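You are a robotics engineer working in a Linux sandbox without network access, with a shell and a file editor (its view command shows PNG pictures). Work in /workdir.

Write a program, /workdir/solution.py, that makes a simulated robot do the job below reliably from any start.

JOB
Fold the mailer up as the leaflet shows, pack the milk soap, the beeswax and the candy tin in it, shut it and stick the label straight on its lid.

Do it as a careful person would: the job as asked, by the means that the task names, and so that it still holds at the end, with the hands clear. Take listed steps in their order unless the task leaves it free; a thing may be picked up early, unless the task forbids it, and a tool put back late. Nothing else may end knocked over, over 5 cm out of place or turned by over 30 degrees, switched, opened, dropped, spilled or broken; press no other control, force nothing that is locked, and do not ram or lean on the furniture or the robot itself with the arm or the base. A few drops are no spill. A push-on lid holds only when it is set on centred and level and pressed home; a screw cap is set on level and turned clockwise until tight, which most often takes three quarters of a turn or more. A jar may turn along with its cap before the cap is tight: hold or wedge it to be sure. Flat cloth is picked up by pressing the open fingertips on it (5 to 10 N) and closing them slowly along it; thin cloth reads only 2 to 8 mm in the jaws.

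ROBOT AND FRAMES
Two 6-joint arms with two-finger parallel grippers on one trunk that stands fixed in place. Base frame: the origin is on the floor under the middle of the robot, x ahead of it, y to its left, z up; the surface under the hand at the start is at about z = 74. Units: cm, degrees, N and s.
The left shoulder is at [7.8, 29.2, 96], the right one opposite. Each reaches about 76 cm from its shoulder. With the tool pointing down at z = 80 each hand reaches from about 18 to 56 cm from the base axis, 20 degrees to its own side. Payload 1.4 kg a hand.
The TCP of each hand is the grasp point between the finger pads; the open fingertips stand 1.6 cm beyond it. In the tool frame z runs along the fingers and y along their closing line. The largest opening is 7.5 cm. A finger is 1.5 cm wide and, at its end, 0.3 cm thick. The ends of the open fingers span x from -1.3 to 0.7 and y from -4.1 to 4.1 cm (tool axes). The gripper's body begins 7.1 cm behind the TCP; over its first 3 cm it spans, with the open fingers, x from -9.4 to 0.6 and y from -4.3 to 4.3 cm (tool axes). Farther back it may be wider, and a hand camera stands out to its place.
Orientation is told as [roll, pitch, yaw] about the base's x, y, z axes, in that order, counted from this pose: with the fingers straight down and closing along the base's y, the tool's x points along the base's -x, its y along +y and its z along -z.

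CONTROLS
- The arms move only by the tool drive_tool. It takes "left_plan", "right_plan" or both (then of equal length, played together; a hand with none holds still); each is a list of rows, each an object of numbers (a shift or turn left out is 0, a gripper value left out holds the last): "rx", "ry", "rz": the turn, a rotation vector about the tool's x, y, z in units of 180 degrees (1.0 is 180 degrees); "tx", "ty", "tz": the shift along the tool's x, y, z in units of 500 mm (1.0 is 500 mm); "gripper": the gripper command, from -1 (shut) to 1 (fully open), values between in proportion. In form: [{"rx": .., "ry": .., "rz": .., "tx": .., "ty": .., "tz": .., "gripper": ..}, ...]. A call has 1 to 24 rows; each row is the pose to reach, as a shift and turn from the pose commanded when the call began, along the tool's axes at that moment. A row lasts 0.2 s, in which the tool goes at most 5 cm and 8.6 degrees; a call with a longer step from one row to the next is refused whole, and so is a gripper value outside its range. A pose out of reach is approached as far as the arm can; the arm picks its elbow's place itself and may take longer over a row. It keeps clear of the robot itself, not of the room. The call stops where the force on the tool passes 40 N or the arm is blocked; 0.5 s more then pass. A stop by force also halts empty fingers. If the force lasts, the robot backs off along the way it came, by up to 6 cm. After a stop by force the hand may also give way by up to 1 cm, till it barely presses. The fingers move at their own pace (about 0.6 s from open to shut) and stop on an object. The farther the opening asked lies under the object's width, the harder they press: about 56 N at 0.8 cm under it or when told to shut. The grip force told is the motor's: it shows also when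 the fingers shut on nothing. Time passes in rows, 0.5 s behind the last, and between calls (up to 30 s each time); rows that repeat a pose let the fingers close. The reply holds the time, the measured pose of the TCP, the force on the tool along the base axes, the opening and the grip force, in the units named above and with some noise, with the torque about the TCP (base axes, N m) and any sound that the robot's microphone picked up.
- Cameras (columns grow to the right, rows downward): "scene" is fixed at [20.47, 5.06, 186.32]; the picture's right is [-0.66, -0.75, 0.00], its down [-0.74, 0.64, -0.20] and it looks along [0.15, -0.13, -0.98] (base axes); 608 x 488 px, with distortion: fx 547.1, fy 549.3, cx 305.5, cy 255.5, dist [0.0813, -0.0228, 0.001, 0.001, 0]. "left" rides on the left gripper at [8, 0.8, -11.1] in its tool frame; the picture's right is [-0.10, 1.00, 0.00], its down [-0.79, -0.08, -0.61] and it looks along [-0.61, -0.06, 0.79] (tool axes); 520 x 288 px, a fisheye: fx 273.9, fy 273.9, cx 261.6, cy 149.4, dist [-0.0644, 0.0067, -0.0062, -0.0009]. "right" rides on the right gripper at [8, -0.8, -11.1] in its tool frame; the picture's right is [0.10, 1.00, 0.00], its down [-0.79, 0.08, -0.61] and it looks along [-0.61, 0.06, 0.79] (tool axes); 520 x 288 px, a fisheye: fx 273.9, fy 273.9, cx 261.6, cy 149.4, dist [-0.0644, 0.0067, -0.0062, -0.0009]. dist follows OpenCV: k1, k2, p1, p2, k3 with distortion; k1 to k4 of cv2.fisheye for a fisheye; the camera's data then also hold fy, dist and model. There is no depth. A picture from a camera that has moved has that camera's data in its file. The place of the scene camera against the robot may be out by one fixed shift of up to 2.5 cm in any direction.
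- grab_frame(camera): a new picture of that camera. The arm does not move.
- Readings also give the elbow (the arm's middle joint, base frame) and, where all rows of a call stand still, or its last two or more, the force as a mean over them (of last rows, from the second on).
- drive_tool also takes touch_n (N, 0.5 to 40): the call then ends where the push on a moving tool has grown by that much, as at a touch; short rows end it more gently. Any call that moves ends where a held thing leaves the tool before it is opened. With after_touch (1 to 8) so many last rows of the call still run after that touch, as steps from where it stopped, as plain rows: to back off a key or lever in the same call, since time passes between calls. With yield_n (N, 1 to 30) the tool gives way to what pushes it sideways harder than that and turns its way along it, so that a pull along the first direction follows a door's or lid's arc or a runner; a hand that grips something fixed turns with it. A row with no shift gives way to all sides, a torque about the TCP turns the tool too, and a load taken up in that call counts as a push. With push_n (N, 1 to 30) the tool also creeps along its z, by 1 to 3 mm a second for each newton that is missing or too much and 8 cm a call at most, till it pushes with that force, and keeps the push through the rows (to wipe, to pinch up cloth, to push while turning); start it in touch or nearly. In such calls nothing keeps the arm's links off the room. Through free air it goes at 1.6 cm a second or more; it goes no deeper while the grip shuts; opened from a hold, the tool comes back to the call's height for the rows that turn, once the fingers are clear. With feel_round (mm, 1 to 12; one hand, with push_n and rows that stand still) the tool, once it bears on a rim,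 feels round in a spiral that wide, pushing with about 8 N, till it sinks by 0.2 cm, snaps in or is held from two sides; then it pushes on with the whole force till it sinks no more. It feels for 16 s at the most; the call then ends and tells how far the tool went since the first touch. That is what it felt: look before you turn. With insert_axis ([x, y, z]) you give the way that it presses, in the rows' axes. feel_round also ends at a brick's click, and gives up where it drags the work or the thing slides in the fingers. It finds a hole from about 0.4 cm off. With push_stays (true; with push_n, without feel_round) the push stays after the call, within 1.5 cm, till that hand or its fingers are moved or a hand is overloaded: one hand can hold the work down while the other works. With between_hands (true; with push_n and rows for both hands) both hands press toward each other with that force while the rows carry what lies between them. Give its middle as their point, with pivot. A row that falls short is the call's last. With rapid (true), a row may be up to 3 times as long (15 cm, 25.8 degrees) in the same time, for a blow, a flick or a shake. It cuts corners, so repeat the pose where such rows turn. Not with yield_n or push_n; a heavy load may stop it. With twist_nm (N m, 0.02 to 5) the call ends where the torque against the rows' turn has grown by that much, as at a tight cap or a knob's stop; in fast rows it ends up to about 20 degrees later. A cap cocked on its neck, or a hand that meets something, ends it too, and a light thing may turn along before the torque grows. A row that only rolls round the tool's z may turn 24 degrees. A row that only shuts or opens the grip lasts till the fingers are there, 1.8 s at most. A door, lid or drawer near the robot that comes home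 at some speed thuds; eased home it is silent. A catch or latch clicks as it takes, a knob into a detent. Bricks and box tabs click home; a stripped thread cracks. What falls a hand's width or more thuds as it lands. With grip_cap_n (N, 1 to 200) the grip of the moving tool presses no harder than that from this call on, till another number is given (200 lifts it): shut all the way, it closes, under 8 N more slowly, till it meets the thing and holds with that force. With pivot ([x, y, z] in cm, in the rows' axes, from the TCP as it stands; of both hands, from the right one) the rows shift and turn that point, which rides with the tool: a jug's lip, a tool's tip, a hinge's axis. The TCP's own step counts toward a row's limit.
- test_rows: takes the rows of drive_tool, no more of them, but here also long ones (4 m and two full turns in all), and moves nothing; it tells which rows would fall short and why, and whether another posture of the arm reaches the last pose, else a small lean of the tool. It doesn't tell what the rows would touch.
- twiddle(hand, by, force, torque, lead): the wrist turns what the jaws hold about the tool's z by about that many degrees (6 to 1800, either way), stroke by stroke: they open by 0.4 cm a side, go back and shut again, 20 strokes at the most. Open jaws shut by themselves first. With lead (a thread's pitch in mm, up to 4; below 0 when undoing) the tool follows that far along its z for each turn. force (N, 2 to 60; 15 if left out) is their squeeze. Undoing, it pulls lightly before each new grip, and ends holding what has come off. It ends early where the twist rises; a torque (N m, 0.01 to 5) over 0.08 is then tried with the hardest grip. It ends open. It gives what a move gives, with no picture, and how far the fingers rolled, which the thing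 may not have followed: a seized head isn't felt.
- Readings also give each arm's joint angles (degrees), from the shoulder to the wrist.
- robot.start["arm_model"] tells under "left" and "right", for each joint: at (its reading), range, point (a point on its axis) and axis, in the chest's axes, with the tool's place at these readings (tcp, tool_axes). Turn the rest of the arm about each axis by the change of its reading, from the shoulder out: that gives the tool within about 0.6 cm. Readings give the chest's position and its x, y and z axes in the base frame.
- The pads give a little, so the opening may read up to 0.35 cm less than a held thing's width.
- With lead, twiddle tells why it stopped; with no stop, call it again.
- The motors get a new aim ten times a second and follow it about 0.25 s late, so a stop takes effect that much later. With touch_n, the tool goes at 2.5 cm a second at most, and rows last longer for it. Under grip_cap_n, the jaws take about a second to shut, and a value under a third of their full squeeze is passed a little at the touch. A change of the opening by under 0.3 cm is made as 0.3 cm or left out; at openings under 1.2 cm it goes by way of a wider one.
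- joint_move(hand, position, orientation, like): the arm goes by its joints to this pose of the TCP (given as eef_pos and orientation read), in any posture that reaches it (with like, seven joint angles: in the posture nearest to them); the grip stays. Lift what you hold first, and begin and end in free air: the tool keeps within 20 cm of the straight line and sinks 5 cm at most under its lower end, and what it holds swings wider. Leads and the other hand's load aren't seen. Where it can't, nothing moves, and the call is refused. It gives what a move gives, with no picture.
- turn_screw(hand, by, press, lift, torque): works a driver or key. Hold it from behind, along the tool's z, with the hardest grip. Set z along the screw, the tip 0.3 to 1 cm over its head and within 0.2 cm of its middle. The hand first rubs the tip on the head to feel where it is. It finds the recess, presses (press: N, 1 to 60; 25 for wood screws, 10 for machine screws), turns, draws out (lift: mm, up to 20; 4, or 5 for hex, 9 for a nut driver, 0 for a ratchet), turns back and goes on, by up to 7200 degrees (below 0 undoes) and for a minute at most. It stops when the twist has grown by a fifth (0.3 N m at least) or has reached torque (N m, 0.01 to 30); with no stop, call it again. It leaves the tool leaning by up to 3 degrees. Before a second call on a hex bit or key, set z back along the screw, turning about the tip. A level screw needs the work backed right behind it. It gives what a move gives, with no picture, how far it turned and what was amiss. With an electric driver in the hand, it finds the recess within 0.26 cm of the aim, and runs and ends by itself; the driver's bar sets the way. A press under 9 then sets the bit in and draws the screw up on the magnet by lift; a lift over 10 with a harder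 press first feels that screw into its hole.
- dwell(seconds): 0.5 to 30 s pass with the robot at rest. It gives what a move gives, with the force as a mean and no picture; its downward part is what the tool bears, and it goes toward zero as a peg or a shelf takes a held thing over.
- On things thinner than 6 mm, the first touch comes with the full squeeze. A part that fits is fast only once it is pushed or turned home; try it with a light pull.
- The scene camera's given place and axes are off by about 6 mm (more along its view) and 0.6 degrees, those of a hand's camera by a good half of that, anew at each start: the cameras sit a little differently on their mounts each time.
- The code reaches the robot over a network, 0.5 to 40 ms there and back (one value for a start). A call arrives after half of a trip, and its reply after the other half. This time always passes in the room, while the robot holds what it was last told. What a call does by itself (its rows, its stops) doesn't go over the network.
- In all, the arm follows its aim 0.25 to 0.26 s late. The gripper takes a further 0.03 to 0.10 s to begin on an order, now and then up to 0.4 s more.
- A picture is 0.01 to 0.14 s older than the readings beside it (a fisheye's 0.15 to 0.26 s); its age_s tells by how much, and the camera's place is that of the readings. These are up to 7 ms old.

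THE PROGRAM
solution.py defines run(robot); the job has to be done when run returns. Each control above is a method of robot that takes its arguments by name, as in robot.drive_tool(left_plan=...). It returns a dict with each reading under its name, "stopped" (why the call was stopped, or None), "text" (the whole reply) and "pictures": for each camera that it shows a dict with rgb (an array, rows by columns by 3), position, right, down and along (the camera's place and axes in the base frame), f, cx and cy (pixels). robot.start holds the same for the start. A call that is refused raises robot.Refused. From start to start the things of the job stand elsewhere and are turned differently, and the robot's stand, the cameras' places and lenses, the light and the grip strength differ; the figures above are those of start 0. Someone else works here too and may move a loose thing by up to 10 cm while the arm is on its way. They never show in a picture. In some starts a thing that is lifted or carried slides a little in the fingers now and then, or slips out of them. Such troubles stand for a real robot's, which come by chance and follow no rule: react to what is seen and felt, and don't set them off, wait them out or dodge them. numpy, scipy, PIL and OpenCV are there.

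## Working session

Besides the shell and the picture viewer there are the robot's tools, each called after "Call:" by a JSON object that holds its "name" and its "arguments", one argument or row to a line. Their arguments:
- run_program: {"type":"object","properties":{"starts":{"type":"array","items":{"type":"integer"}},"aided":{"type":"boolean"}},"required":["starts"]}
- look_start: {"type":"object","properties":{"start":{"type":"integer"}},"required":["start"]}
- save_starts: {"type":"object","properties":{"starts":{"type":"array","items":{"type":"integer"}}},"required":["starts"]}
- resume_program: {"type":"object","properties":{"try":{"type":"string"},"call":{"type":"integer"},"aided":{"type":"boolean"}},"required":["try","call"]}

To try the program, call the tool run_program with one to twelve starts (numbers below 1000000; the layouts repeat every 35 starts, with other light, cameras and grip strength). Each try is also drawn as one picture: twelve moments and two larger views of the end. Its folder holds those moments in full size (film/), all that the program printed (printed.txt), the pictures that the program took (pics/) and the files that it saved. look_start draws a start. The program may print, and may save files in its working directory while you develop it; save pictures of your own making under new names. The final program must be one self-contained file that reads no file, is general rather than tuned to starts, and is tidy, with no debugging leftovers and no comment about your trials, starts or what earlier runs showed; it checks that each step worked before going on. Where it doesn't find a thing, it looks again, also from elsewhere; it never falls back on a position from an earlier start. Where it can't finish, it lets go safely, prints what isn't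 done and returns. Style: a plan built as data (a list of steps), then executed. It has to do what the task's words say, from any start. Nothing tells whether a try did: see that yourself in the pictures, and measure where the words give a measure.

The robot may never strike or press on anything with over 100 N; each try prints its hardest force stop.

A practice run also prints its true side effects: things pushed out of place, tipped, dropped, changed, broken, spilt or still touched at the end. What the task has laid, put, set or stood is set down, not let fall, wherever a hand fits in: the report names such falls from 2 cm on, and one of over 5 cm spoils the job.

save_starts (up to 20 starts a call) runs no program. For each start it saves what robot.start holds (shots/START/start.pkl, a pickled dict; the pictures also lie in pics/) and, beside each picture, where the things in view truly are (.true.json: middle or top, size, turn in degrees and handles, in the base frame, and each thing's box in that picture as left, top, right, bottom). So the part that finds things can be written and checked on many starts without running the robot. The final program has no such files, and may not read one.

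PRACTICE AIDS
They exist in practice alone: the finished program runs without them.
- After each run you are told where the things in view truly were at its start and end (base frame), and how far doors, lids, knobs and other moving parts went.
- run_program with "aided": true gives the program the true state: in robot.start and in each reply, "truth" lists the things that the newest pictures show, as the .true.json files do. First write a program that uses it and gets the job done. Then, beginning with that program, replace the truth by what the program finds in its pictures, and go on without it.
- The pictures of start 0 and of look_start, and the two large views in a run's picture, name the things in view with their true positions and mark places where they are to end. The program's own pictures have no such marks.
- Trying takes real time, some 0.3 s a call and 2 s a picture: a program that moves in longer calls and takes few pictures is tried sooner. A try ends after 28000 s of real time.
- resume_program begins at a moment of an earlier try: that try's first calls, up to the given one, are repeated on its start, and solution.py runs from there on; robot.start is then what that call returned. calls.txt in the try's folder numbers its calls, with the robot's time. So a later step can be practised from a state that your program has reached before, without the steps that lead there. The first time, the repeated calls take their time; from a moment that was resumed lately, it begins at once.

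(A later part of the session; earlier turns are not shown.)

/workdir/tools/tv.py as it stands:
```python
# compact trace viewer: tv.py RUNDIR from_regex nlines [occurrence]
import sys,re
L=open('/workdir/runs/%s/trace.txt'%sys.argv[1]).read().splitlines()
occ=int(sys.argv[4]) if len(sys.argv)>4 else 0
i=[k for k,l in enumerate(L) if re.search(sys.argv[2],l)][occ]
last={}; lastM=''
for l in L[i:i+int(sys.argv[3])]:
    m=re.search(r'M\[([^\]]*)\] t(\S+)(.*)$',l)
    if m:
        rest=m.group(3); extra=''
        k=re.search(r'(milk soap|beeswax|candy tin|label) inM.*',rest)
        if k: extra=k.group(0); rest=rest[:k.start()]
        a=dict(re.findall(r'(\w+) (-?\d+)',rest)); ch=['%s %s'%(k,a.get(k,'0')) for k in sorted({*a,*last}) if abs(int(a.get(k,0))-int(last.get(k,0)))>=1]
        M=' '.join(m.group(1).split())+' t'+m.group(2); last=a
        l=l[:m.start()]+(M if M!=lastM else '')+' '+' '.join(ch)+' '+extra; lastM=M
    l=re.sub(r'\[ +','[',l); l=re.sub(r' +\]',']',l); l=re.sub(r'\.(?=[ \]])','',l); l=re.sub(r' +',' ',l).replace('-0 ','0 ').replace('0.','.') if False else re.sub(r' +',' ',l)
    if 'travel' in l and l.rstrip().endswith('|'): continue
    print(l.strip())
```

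View /workdir/dev/v.jpg

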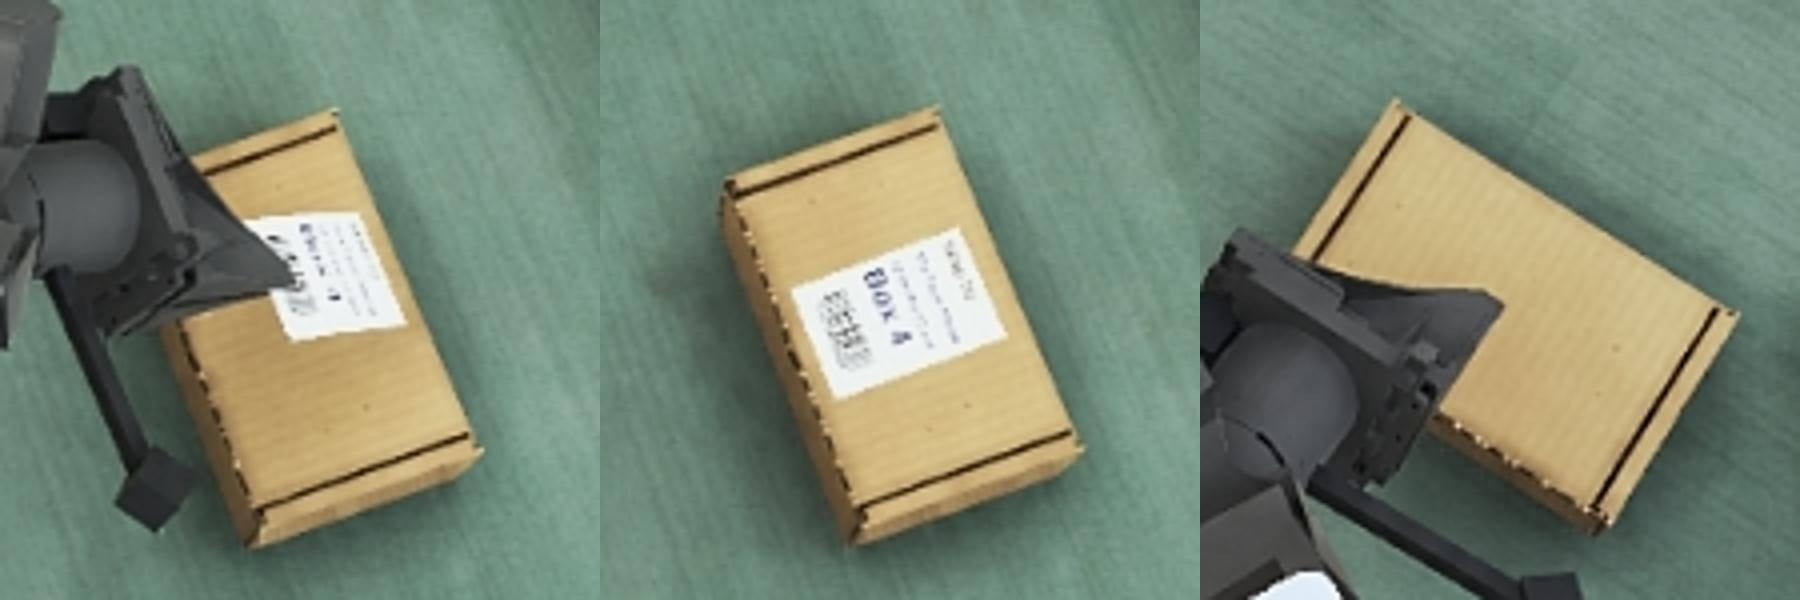

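```bash
cd /workdir; for s in 14 15 17 18 20 21 22; do grep " END" runs/052_start$s/trace.txt | sed 's/.*milk soap inM/soap/' | sed 's/  */ /g' | cut -c1-150; done; n=$(grep -l "left the tool" runs/049*/trace.txt); k=$(grep -n "left the tool" $n | cut -d: -f1); sed -n "$((k-3)),$((k))p" $n | cut -c1-200| sed 's/  */ /g'; cat tools/ed.py; cat tools/sites.py; python3 tools/tv.py 052_start18 "STEP 22" 22 | cut -c1-150
```

```text
soap [ 0.5 -4.9 1.3] yaw 4 tilt 0 beeswax inM [-0.7 6. 1.1] yaw -3 tilt 0 candy tin inM [-1.5 0.9 1.2] yaw -43 tilt 0 label inM [ -7.6 -49.2 7.5] yaw 
soap [-0.2 -3.7 1.3] yaw 0 tilt 0 beeswax inM [-0.4 5.8 1.1] yaw -6 tilt 0 candy tin inM [-0.6 1.1 1.2] yaw -6 tilt 0 label inM [-13.8 -32.8 7.5] yaw 
soap [-0.9 -3.7 1.3] yaw 0 tilt 0 beeswax inM [-0.6 5.7 1.1] yaw -2 tilt 0 candy tin inM [-1.5 1.3 1.2] yaw -14 tilt 0 label inM [ -6.7 -38. 7.5] yaw 
soap [ 0.4 -4.5 1.3] yaw 2 tilt 0 beeswax inM [-0.3 5.3 1.1] yaw -5 tilt 0 candy tin inM [0.2 0.3 1.2] yaw 66 tilt 0 label inM [-0.3 -0.1 6.6] yaw 1 t
soap [ 0.4 -4.9 1.3] yaw 4 tilt 0 beeswax inM [0.4 5.7 1.1] yaw -6 tilt 0 candy tin inM [-0.9 0.8 1.2] yaw -12 tilt 0 label inM [ 7. -24.7 7.5] yaw 37
soap [ 0.1 -4.8 1.3] yaw 2 tilt 0 beeswax inM [-0.6 5.9 1.1] yaw -3 tilt 0 candy tin inM [-0.9 0.9 1.2] yaw -39 tilt 0 label inM [ 17.9 -29.1 7.5] yaw
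soap [ 0.7 -5.1 1.3] yaw 1 tilt 0 beeswax inM [0.1 5.1 1.1] yaw -7 tilt 0 candy tin inM [-0.4 0.3 1.2] yaw 82 tilt 0 label inM [ -5.1 -32.4 7.5] yaw 2
 601 #270 r [-1. -9. 0.8] err[0. 1.3 2.2] F[-6 -2 26] w3.48 | M[39.9 8.5 6. ] t0 back 62 front 90 Lbe -9 Lfe -9 Rbe 90 Rfe 96 Ri 109 Ro 90 Rt 34 
 603 #271 r [-1. -9. 0.8] err[0.2 1.3 2.4] F[-5 -3 14] w3.48 | M[39.9 8.5 6. ] t0 back 62 front 90 Lbe -9 Lfe -9 Rbe 90 Rfe 96 Ri 109 Ro 90 Rt 34 
 605 #272 r [-3.8 -9. 10.3] err[0. 0. 0.] F[0 0 0] w2.88 | M[39.7 7.7 4. ] t1 back 63 front 90 Lbe -9 Lfe -9 Rbe 64 Rfe 96 Ri 63 Ro 47 Rt 28 
 605 #272 TROUBLE stopped in row 3 (right hand): the held thing left the tool; the commanded pose is now the measured one | M[39.7 7.7 4. ] t1 back 63 front 90 Lbe -9 Lfe -9 Rbe 64 Rfe 96 Ri 63 Ro 4
def sub(f,a,b,n=1):
    s=open('/workdir/src/'+f).read(); assert s.count(a)>=1,(f,a[:60]); open('/workdir/src/'+f,'w').write(s.replace(a,b) if n==0 else s.replace(a,b,n))
def between(f,a,b,new):
    s=open('/workdir/src/'+f).read(); i=s.index(a); j=s.index(b,i) if b else len(s); open('/workdir/src/'+f,'w').write(s[:i]+new+s[j:])
S,P,V,R,J,M='40_scripts.py','50_planner.py','60_vision.py','70_robot.py','80_job.py','30_mailer.py'
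_n=__name__; __name__="x"; exec(open("/workdir/tools/map.py").read()); __name__=_n
g=lambda *k:[moments(SC[x][0]) for x in k]
PH={'A':(g('A1','A2','A3','TA'),90,FLAT),'R':(g('R','CR'),0,WALLS_UP),'L':(g('L','CL'),0,RIGHT_ROLLED),'C':(g('C'),0,OPEN_BOX),'LB':(g('LB'),0,SHUT_BOX)}
for s in eval(sys.argv[1]):
    r=randerr(troom(s),s); o=f'{s:2d} e{r.near:4.1f} lab {r.label.round()} '
    for k,(rows,a,ang) in PH.items():
        S=np.array([(x,y,a+d) for x in range(34,56,2) for y in range(-8,24,3) for d in range(-25,26,10)],float)
        sl=r.mailer_slack(ang,S)
        for rw in rows:
            ok=sl>0
            if ok.any(): sl[ok]=np.minimum(sl[ok],r.slack(rw,S[ok]))
        o+=f'| {k} n{(sl>0).sum():3d} {S[sl.argmax()].astype(int)} {sl.max():.1f}'
    print(o,flush=True)
732 #337 STEP 22 pack the beeswax
734 #338 travel l [21.6 45.6 99] | 44.6 -1 0 t0 Lbe 90 Lfe 90 Li 95 Lo 90 Lt 84 Rbe 90 Rfe 90 Ri 91 Ro 90 Rt 88 back 89 front 90
738 #341 SEEN beeswax left [43.3 56.1 34.5] d [-0.4 -0.7 -0.5]
739 #342 l [-1.5 57.3 3] err[0 0.1 -0.1] F[1 0 0] w5.39 g0 | beeswax inM [-0.9 57.8 0.8] yaw 35 tilt 0
740 #343 l [-0.5 58 0.8] err[-0.1 -0.1 -0.1] F[-2 -1 1] w5.39 g0 | beeswax inM [-0.9 57.8 0.8] yaw 35 tilt 0
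744 #344 l [-0.5 58 0.8] err[0.2 0.2 0.1] F[-1 0 0] w2.97 g14 | beeswax inM [-0.8 57.6 0.9] yaw 34 tilt 0
746 #345 l [-0.5 58 3.8] err[-0.2 -0.1 -0.5] F[0 0 -2] w2.97 g14 | beeswax inM [-1.2 57.3 3.2] yaw 34 tilt 1
751 #348 l [0.4 3.6 8] err[-0.4 0.1 -0.4] F[-2 1 0] w2.97 g14 | beeswax inM [-0.9 3.8 7.7] yaw -1 tilt 1
752 #349 l [0.4 3.6 3] err[-0.3 0.1 -0.3] F[-1 0 0] w2.97 g14 | beeswax inM [-0.8 3.8 2.9] yaw 0 tilt 1
754 #350 l [0.4 3.6 1] err[-0.1 -0 -0.1] F[-1 0 1] w2.97 g14 | beeswax inM [-0.6 3.6 1.2] yaw 0 tilt 1
755 #351 l [0.4 3.6 1] err[-0.1 -0.1 -0.1] F[0 0 1] w3.65 g0 | beeswax inM [-0.6 3.6 1.1] yaw 0 tilt 0
756 #352 l [0.4 3.6 3.3] err[-0.1 0.1 -0.3] F[-1 -1 -1] w3.65 g0 | beeswax inM [-0.6 3.6 1.1] yaw 0 tilt 0
760 #353 l [0.3 0.6 3.4] err[-0 -0.1 0] F[-2 2 1] w0.0 g43 | beeswax inM [-0.6 3.6 1.1] yaw 0 tilt 0
763 #354 l [0.3 0.6 1.3] err[-0 -0 0.1] F[-3 3 0] w0.0 g43 | beeswax inM [-0.4 5.3 1.1] yaw -5 tilt 0
764 #355 l [-1 0.6 9.5] err[-0.1 -0.1 -0.2] F[0 1 -2] w0.0 g42 | beeswax inM [-0.4 5.3 1.1] yaw -5 tilt 0
771 #358 LOOK [43.9 -2 0] back 90 | d [-0.7 -1 0]
771 #358 SEEN candy tin scene [26 43.4 2] d [-0.5 -0.9 39]
771 #358 STEP 23 pack the candy tin
```

```bash
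cd /workdir; ls; wc -l src/*; cat src/10_base.py src/20_arm.py
```

```text
dev
pics
runs
shots
solution.py
src
start0
tools
   129 src/10_base.py
   152 src/20_arm.py
   103 src/30_mailer.py
   536 src/40_scripts.py
   394 src/50_planner.py
   355 src/60_vision.py
   129 src/70_robot.py
   476 src/80_job.py
  2274 total
"""Fold a roll-end mailer, pack it, shut it and label it with two arms.

The job is the list PLAN at the end of this file. Each step has an action and a check. An action
builds a script (a list of moves, mostly in the mailer's frame), rehearses it against a model of
the arms and the room, and plays it. Units are cm, degrees and N. In the mailer's frame x points
from the front wall to the lid, y to the left and z up from the table.
"""
from collections import Counter, namedtuple
from functools import partial
from itertools import product

import cv2
import numpy as np
from scipy import ndimage, sparse
from scipy.sparse.csgraph import dijkstra
from scipy.spatial import KDTree
from scipy.spatial.transform import Rotation

HANDS = ('left', 'right')
SIGN = {'left': 1, 'right': -1}
OTHER = {'left': 'right', 'right': 'left'}
TABLE = 74.0
X, Y, UP = np.eye(3)
ZERO = np.zeros(3)
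LEVEL = np.diag([-1.0, 1.0, -1.0])


class Trouble(Exception):
    """Something did not go as planned: back off, look again and retry."""


# ---------------------------------------------------------------- geometry

def cos_sin(angle):
    return np.cos(np.radians(angle)), np.sin(np.radians(angle))


def heading(angle):
    c, s = cos_sin(angle)
    return np.stack([c, s, 0 * c], -1)


def bearing(vector):
    return np.degrees(np.arctan2(vector[..., 1], vector[..., 0]))


def wrap(angle, period=360):
    return (angle + period / 2) % period - period / 2


def dot(a, b):
    return np.einsum('...i,...i->...', a, b)


def norm(vector):
    return np.sqrt(dot(vector, vector))


def unit(vector):
    vector = np.asarray(vector, float)
    return vector / (norm(vector)[..., None] + 1e-12)


def apply(matrix, vector):
    return np.einsum('...ij,...j->...i', matrix, vector)


def rot(vector):
    """Rotation matrices of rotation vectors."""
    vector = np.radians(vector)
    matrices = Rotation.from_rotvec(vector.reshape(-1, 3)).as_matrix()
    return matrices.reshape(*vector.shape, 3)


def turn_between(a, b):
    """The rotation vector, in the axes a, that takes them to the axes b."""
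    return np.degrees(Rotation.from_matrix(np.swapaxes(a, -1, -2) @ b).as_rotvec())


def frame(site):
    """Axes and origin of a site (x, y, angle) on the table."""
    site = np.asarray(site, float)
    return rot(site[..., 2:] * UP), site * [1, 1, 0] + TABLE * UP


def at_site(site, points):
    axes, origin = frame(site)
    return points @ np.swapaxes(axes, -1, -2) + origin[..., None, :]


def segment_distance(a, b):
    u, v = a[..., 1, :] - a[..., 0, :], b[..., 1, :] - b[..., 0, :]
    w = a[..., 0, :] - b[..., 0, :]
    uu, vv, uv, uw, vw = dot(u, u) + 1e-9, dot(v, v) + 1e-9, dot(u, v), dot(u, w), dot(v, w)
    s = np.clip((uv * vw - uw * vv) / (uu * vv - uv * uv + 1e-9), 0, 1)
    t = np.clip((uv * s + vw) / vv, 0, 1)
    s = np.clip((uv * t - uw) / uu, 0, 1)
    return norm(w + u * s[..., None] - v * t[..., None])


def fit(residual, prior, scale=np.inf, start=None, rounds=6):
    """Robust Gauss-Newton with a zero-mean prior; gives the solution and its information."""
    prior = np.asarray(prior, float)
    x = np.zeros(len(prior)) if start is None else np.array(start, float)
    for _ in range(rounds):
        r = residual(x)
        jacobian = np.stack([(residual(x + d) - r) / 1e-3 for d in 1e-3 * np.eye(len(x))], 1)
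        weighted = jacobian.T / (1 + (r / scale) ** 2)
        information = weighted @ jacobian + np.diag(prior ** -2)
        x = x - np.linalg.solve(information, weighted @ r + x / prior ** 2)
    return x, information


def climb(score, x, steps, levels=4):
    """Pattern search for a maximum, halving the steps at each level."""
    x, steps = np.array(x, float), np.diag(np.array(steps, float))
    best = score(x)
    for _ in range(levels):
        improved = True
        while improved:
            improved = False
            for step in np.r_[steps, -steps]:
                value = score(x + step)
                if value > best:
                    x, best, improved = x + step, value, True
        steps /= 2
    return x, best


# ---------------------------------------------------------------- arms

# A contact point to reach with the tool's axes, the opening, the push to exert there and the
# point's offset from the middle of the fingertips. With a leading dimension it is a track.
Goal = namedtuple('Goal', 'point axes width force offset')
Posture = namedtuple('Posture', 'tip axes pivots spindles')

FINGERTIP = 1.6
WRIST_TO_TIP = np.array([4.4, 0, 16.63 + FINGERTIP])
SHOULDER_OFFSET, UPPER_ARM, FOREARM, FOREARM_KINK, WRIST = 2.0, 26.4, 25.22, 13.76, 7.4
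JOINT_RANGE = np.array([[-148, -88, 2, -88, 2, -118], [173, 118, 175, 88, 178, 118]])
JOINT_STIFFNESS = np.array([80, 80, 80, 10, 10, 10])
JOINT_FRICTION = np.array([0.3, 0.6, 0.35, 0.3, 0.4, 0.35])

# Capsules (end, end, radius) round one finger and round the rest of the hand, in tool axes.
FINGER_HULL = [([0, 0.1, -0.4], [0, 1.6, -7.6], 0.45), ([0, 0.1, -0.4], [-5.8, 0.8, -5.4], 0.45),
               ([-5.8, 0.8, -5.4], [-8.7, 1.2, -7.1], 0.6), ([-8.3, 1, -7.9], [0, 1, -7.9], 1.0)]
HAND_HULL = [([-4.45, 0, -12.1], [-4.45, 0, -15.6], 3.0),
             ([-8, -3.3, -10.1], [-8, 3.3, -10.1], 1.2), ([-1, -3.3, -10.1], [-1, 3.3, -10.1], 1.2),
             ([0, 0, -13.6], [8, 0.8, -14.1], 1.0), ([8.7, 0.8, -13.6], [8.7, 0.8, -13.5], 2.0),
             ([-4.45, 0, -18.2], [-4.45, 0, -17.2], 3.0)]
HULL_RADIUS = np.array([c[2] for c in 2 * FINGER_HULL + HAND_HULL] + [3.2, 2.8, 2.7, 4.0])
FINGER_ENDS = np.array([c[:2] for c in FINGER_HULL])
TOOL_ENDS = np.r_[FINGER_ENDS, FINGER_ENDS * [1, -1, 1], [c[:2] for c in HAND_HULL]]
TOOL_SPREAD = np.r_[4 * [0.5], 4 * [-0.5], 6 * [0]][:, None, None] * Y
PAST_FINGERS = slice(8, None)


class Arm:
    """Kinematics of one arm. Its readings are off by `error`, which is found by calibration:
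    six joint offsets, a shift and two tilts of the shoulder, and the camera's seat."""

    def __init__(self, hand):
        self.sign = SIGN[hand]
        self.shoulder = np.array([6.0, 30.0 * self.sign, 96.0])
        self.error = np.zeros(17)
        self.seat, self.seat_axes = ZERO, np.eye(3)

    def nominal(self, q):
        """The posture at the joint readings q as the robot itself reckons it."""
        q = np.moveaxis(np.asarray(q, float), -1, 0)
        out = heading(-self.sign * q[0])
        across = np.cross(UP, out)

        def link(angle):
            c, s = cos_sin(angle[..., None])
            return s * out + c * UP

        pitch = q[1] + q[2] + q[3]
        shoulder = self.shoulder + SHOULDER_OFFSET * out
        elbow = shoulder + UPPER_ARM * link(q[1])
        knuckle = elbow + FOREARM * link(q[1] + q[2] - FOREARM_KINK)
        wrist = knuckle + WRIST * link(pitch)
        hinge = link(pitch - 90)
        c, s = cos_sin(q[4][..., None] - 90)
        z = c * link(pitch) + self.sign * s * across
        c, s = cos_sin(self.sign * q[5][..., None])
        x = -c * hinge + s * np.cross(z, hinge)
        axes = np.stack([x, np.cross(z, x), z], -1)
        pivots = np.stack([self.shoulder + 0 * out, shoulder, elbow, knuckle, wrist, wrist], -2)
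        spindles = np.stack([-self.sign * UP + 0 * out, across, across, across,
                             self.sign * hinge, -self.sign * z], -2)
        return Posture(wrist + axes @ WRIST_TO_TIP, axes, pivots, spindles)

    def nominal_joints(self, tip, axes):
        """Joint readings for a pose, and by how much it lies within the arm's reach."""
        z = axes[..., 2]
        wrist = tip - axes @ WRIST_TO_TIP - self.shoulder
        out = heading(bearing(wrist))
        pitch = np.degrees(np.arctan2(dot(z, out), z[..., 2])) % 360
        yaw = np.degrees(np.arcsin(np.clip(self.sign * dot(z, np.cross(UP, out)), -1, 1)))
        c, s = cos_sin(pitch)
        hinge = s[..., None] * UP - c[..., None] * out
        roll = np.arctan2(dot(axes[..., 0], np.cross(z, hinge)), -dot(axes[..., 0], hinge))
        far, high = dot(wrist, out) - SHOULDER_OFFSET - WRIST * s, wrist[..., 2] - WRIST * c
        span = np.hypot(far, high)
        cosine = (span ** 2 - UPPER_ARM ** 2 - FOREARM ** 2) / (2 * UPPER_ARM * FOREARM)
        bend = np.arccos(np.clip(cosine, -1, 1))
        lift = np.degrees(np.arctan2(far, high) - np.arctan2(FOREARM * np.sin(bend),
                                                             UPPER_ARM + FOREARM * np.cos(bend)))
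        elbow = np.degrees(bend) + FOREARM_KINK
        q = [-self.sign * bearing(wrist), lift, elbow, pitch - lift - elbow, yaw + 90,
             self.sign * np.degrees(roll)]
        return np.stack(q, -1), UPPER_ARM + FOREARM - span

    def posture(self, q, error=None):
        """The true posture at the joint readings q."""
        error = self.error if error is None else error
        tip, axes, pivots, spindles = self.nominal(q + error[:6])
        tilt = rot(np.r_[error[9:11], 0])
        shift = self.shoulder + error[6:9] - tilt @ self.shoulder
        return Posture(tip @ tilt.T + shift, tilt @ axes, pivots @ tilt.T + shift,
                       spindles @ tilt.T)

    def camera(self, q, error=None):
        """The true place and axes of the hand's camera."""
        error = self.error if error is None else error
        tip, axes = self.posture(q, error)[:2]
        return tip + axes @ (self.seat + error[11:14]), axes @ rot(error[14:]) @ self.seat_axes

    def camera_joints(self, position, axes):
        """The joint readings behind the pose that the robot gives for the camera."""
        axes = axes @ self.seat_axes.T
        return self.nominal_joints(position - axes @ self.seat, axes)[0]

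    def joints(self, goal):
        """Joint readings at which the hand truly meets the goal, and the reach to spare."""
        tilt = rot(np.r_[self.error[9:11], 0])
        tip = goal.point - apply(goal.axes, goal.offset) - self.error[6:9] - self.shoulder
        q, reach = self.nominal_joints(tip @ tilt + self.shoulder, tilt.T @ goal.axes)
        return q - self.error[:6], reach

    def preload(self, q, goal):
        """How far beyond q the soft joints must be sent to exert the goal's force."""
        _, _, pivots, spindles = self.posture(q)
        levers = np.cross(spindles, goal.point[..., None, :] - pivots) / 100
        return np.degrees(dot(levers, goal.force[..., None, :]) / JOINT_STIFFNESS)

    def parked(self, swing, width=0.0):
        """A goal high above the table, swung out to the arm's own side."""
        out = heading(self.sign * swing)
        return Goal(self.shoulder + 22 * out + 3 * UP, rot(self.sign * swing * UP) @ LEVEL, width,
                    ZERO, ZERO)

    def hull(self, posture, width):
        """The ends of the capsules round the hand and the arm."""
        tip, axes, pivots, spindles = posture
        local = TOOL_ENDS + TOOL_SPREAD * np.asarray(width, float)[..., None, None, None]
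        tool = np.einsum('...ij,...kej->...kei', axes, local * [1, self.sign, 1])
        shoulder, elbow, knuckle, wrist = (pivots[..., k, :] for k in (1, 2, 3, 4))
        across, hinge = spindles[..., 3, :], self.sign * spindles[..., 4, :]
        links = [(wrist + 2 * hinge, wrist + 7 * hinge),
                 (knuckle - 2.5 * across, knuckle + 2.5 * across), (elbow, knuckle),
                 (shoulder, elbow)]
        links = np.stack([np.stack(ends, -2) for ends in links], -3)
        return np.concatenate([tool + tip[..., None, None, :], links], -3)


def hull_points(hull, count):
    along = np.linspace(0, 1, count)[:, None]
    return hull[..., :1, :] + along * (hull[..., 1:, :] - hull[..., :1, :])


def hull_gap(a, b):
    distance = segment_distance(a[..., :, None, :, :], b[..., None, :, :, :])
    return (distance - HULL_RADIUS[:, None] - HULL_RADIUS).min((-1, -2))


def joint_slack(q):
    return np.minimum(q - JOINT_RANGE[0], JOINT_RANGE[1] - q).min(-1)
```

```bash
cd /workdir; cat src/30_mailer.py; cat tools/ed.py
```

```text
# ---------------------------------------------------------------- the things

CARD = 0.28
WALL_X, WALL_Y, EAR_Y, LID_HINGE, TUCK_HINGE, WING_Y = 5.65, 9.33, 9.0, 12.13, 23.12, 8.2
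LID_TOP = 6.6
Panel = namedtuple('Panel', 'parent hinge axis outline')
Item = namedtuple('Item', 'length width height place')

# `place` is where along the mailer's y the item is set down and where it is then nudged to.
ITEMS = {'milk soap': Item(7.2, 4.6, 2.0, (-3.2, -4.8)),
         'beeswax': Item(7.8, 3.0, 1.7, (3.6, 5.6)),
         'candy tin': Item(4.9, 4.9, 1.8, (0.8, 0.8))}
LABEL_SIZE = (9.0, 6.0)
FEEDER_SIZE, FEEDER_BEHIND_LABEL = np.array([12.0, 12.0, 7.5]), 3.8


def cut_panels():
    """The panels of the flat blank, each hinged on its parent."""
    def mirrored(half):
        return half + [(x, -y) for x, y in half[::-1]]

    base = mirrored([(WALL_X, WALL_Y), (-WALL_X, WALL_Y)])
    panels = {
        'base': Panel(None, (0, 0), (0, 0), base),
        'front': Panel('base', (-WALL_X, 0), (0, 1), mirrored(
            [(-WALL_X, 9.1), (-12.1, 9.1), (-12.1, 1.1), (-11.2, 0.5)])),
        'back': Panel('base', (WALL_X, 0), (0, -1), mirrored([(LID_HINGE, 9.1), (WALL_X, 9.1)])),
        'lid': Panel('back', (LID_HINGE, 0), (0, -1), mirrored(
            [(TUCK_HINGE, WING_Y), (LID_HINGE, 8.3)])),
        'tuck': Panel('lid', (TUCK_HINGE, 0), (0, -1), mirrored(
            [(29, 5.8), (28.85, 6.55), (28.45, 7.2), (27.8, 7.6), (27, 7.75), (TUCK_HINGE, 7.75)]))}
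    ear = [(5.95, EAR_Y), (11.8, EAR_Y), (11.8, 11.9), (10.45, 14.3), (6.3, 14.3), (5.95, 13.95)]
    wing = [(12.45, WING_Y), (22.4, WING_Y), (20.5, 13.85), (17.2, 13.85), (15.6, 13),
            (14.2, 11.75), (13, 10.1)]
    inner = [(5.35, 16.52), (5.15, 22.8), (4.15, 22.8), (4.1, 23.05), (1.9, 23.05), (1.85, 22.8)]
    for side, s in SIGN.items():
        def across(half):
            return half + [(-x, y) for x, y in half[::-1]]

        for name, parent, outline in (
                ('front ear', 'front', [(-x, y) for x, y in ear]), ('back ear', 'back', ear),
                ('outer', 'base', across([(5.75, WALL_Y), (5.75, 15.83)])),
                ('top', side + ' outer', across([(5.35, 15.83), (5.35, 16.52)])),
                ('inner', side + ' top', across(inner)), ('wing', 'lid', wing)):
            panels[f'{side} {name}'] = Panel(parent, (0, s * outline[0][1]), (s, 0),
                                             [(x, s * y) for x, y in outline])
    return panels


PANELS = cut_panels()
HINGES = np.array([(*panel.hinge, 0) for panel in PANELS.values()], float)
HINGE_AXES = np.array([(*panel.axis, 0) for panel in PANELS.values()], float)


def fold_panels(angles):
    """Each panel's turn and shift from the flat blank when the creases stand at these angles."""
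    turns = rot(HINGE_AXES * [[angles.get(name, 0.0)] for name in PANELS])
    placed = {None: (np.eye(3), UP * CARD / 2)}
    for (name, panel), turn, hinge in zip(PANELS.items(), turns, HINGES):
        axes, shift = placed[panel.parent]
        placed[name] = axes @ turn, shift + axes @ (hinge - turn @ hinge)
    return placed


def on_panel(name, angles, x, y, z=0.0):
    axes, shift = fold_panels(angles)[name]
    return axes @ [x, y, z] + shift


def trace_outline(outline, spacing):
    """Points along a closed outline, with its direction there and whether they are corners."""
    corners = np.c_[outline, np.zeros(len(outline))]
    points, tangents, starts = [], [], []
    for a, b in zip(corners, np.roll(corners, -1, 0)):
        count = max(1, round(norm(b - a) / spacing))
        points += list(np.linspace(a, b, count, endpoint=False))
        tangents += count * [unit(b - a)]
        starts += [True] + (count - 1) * [False]
    return np.array(points), np.array(tangents), np.array(starts)


def surface_points(angles, spacing=2.0):
    """Points along the rims and across the faces of the mailer."""
    placed, points = fold_panels(angles), []
    for name, panel in PANELS.items():
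        rim = trace_outline(panel.outline, spacing)[0]
        face = np.r_[rim, (2 * rim + rim.mean(0)) / 3, (rim[::2] + 2 * rim.mean(0)) / 3]
        points.append(face @ placed[name][0].T + placed[name][1])
    return np.concatenate(points)


def side_folded(side):
    return {f'{side} {name}': 90 for name in ('front ear', 'back ear', 'outer', 'top', 'inner')}


# The creases' angles at each stage of the leaflet.
FLAT = {}
WALLS_UP = {'front': 85, 'back': 83}
RIGHT_ROLLED = {'front': 90, 'back': 88, **side_folded('right')}
OPEN_BOX = {**RIGHT_ROLLED, 'back': 90, **side_folded('left')}
SHUT_BOX = {**OPEN_BOX, 'lid': 90, 'tuck': 90, 'left wing': 90, 'right wing': 90}


def sub(f,a,b,n=1):
    s=open('/workdir/src/'+f).read(); assert s.count(a)>=1,(f,a[:60]); open('/workdir/src/'+f,'w').write(s.replace(a,b) if n==0 else s.replace(a,b,n))
def between(f,a,b,new):
    s=open('/workdir/src/'+f).read(); i=s.index(a); j=s.index(b,i) if b else len(s); open('/workdir/src/'+f,'w').write(s[:i]+new+s[j:])
S,P,V,R,J,M='40_scripts.py','50_planner.py','60_vision.py','70_robot.py','80_job.py','30_mailer.py'
```

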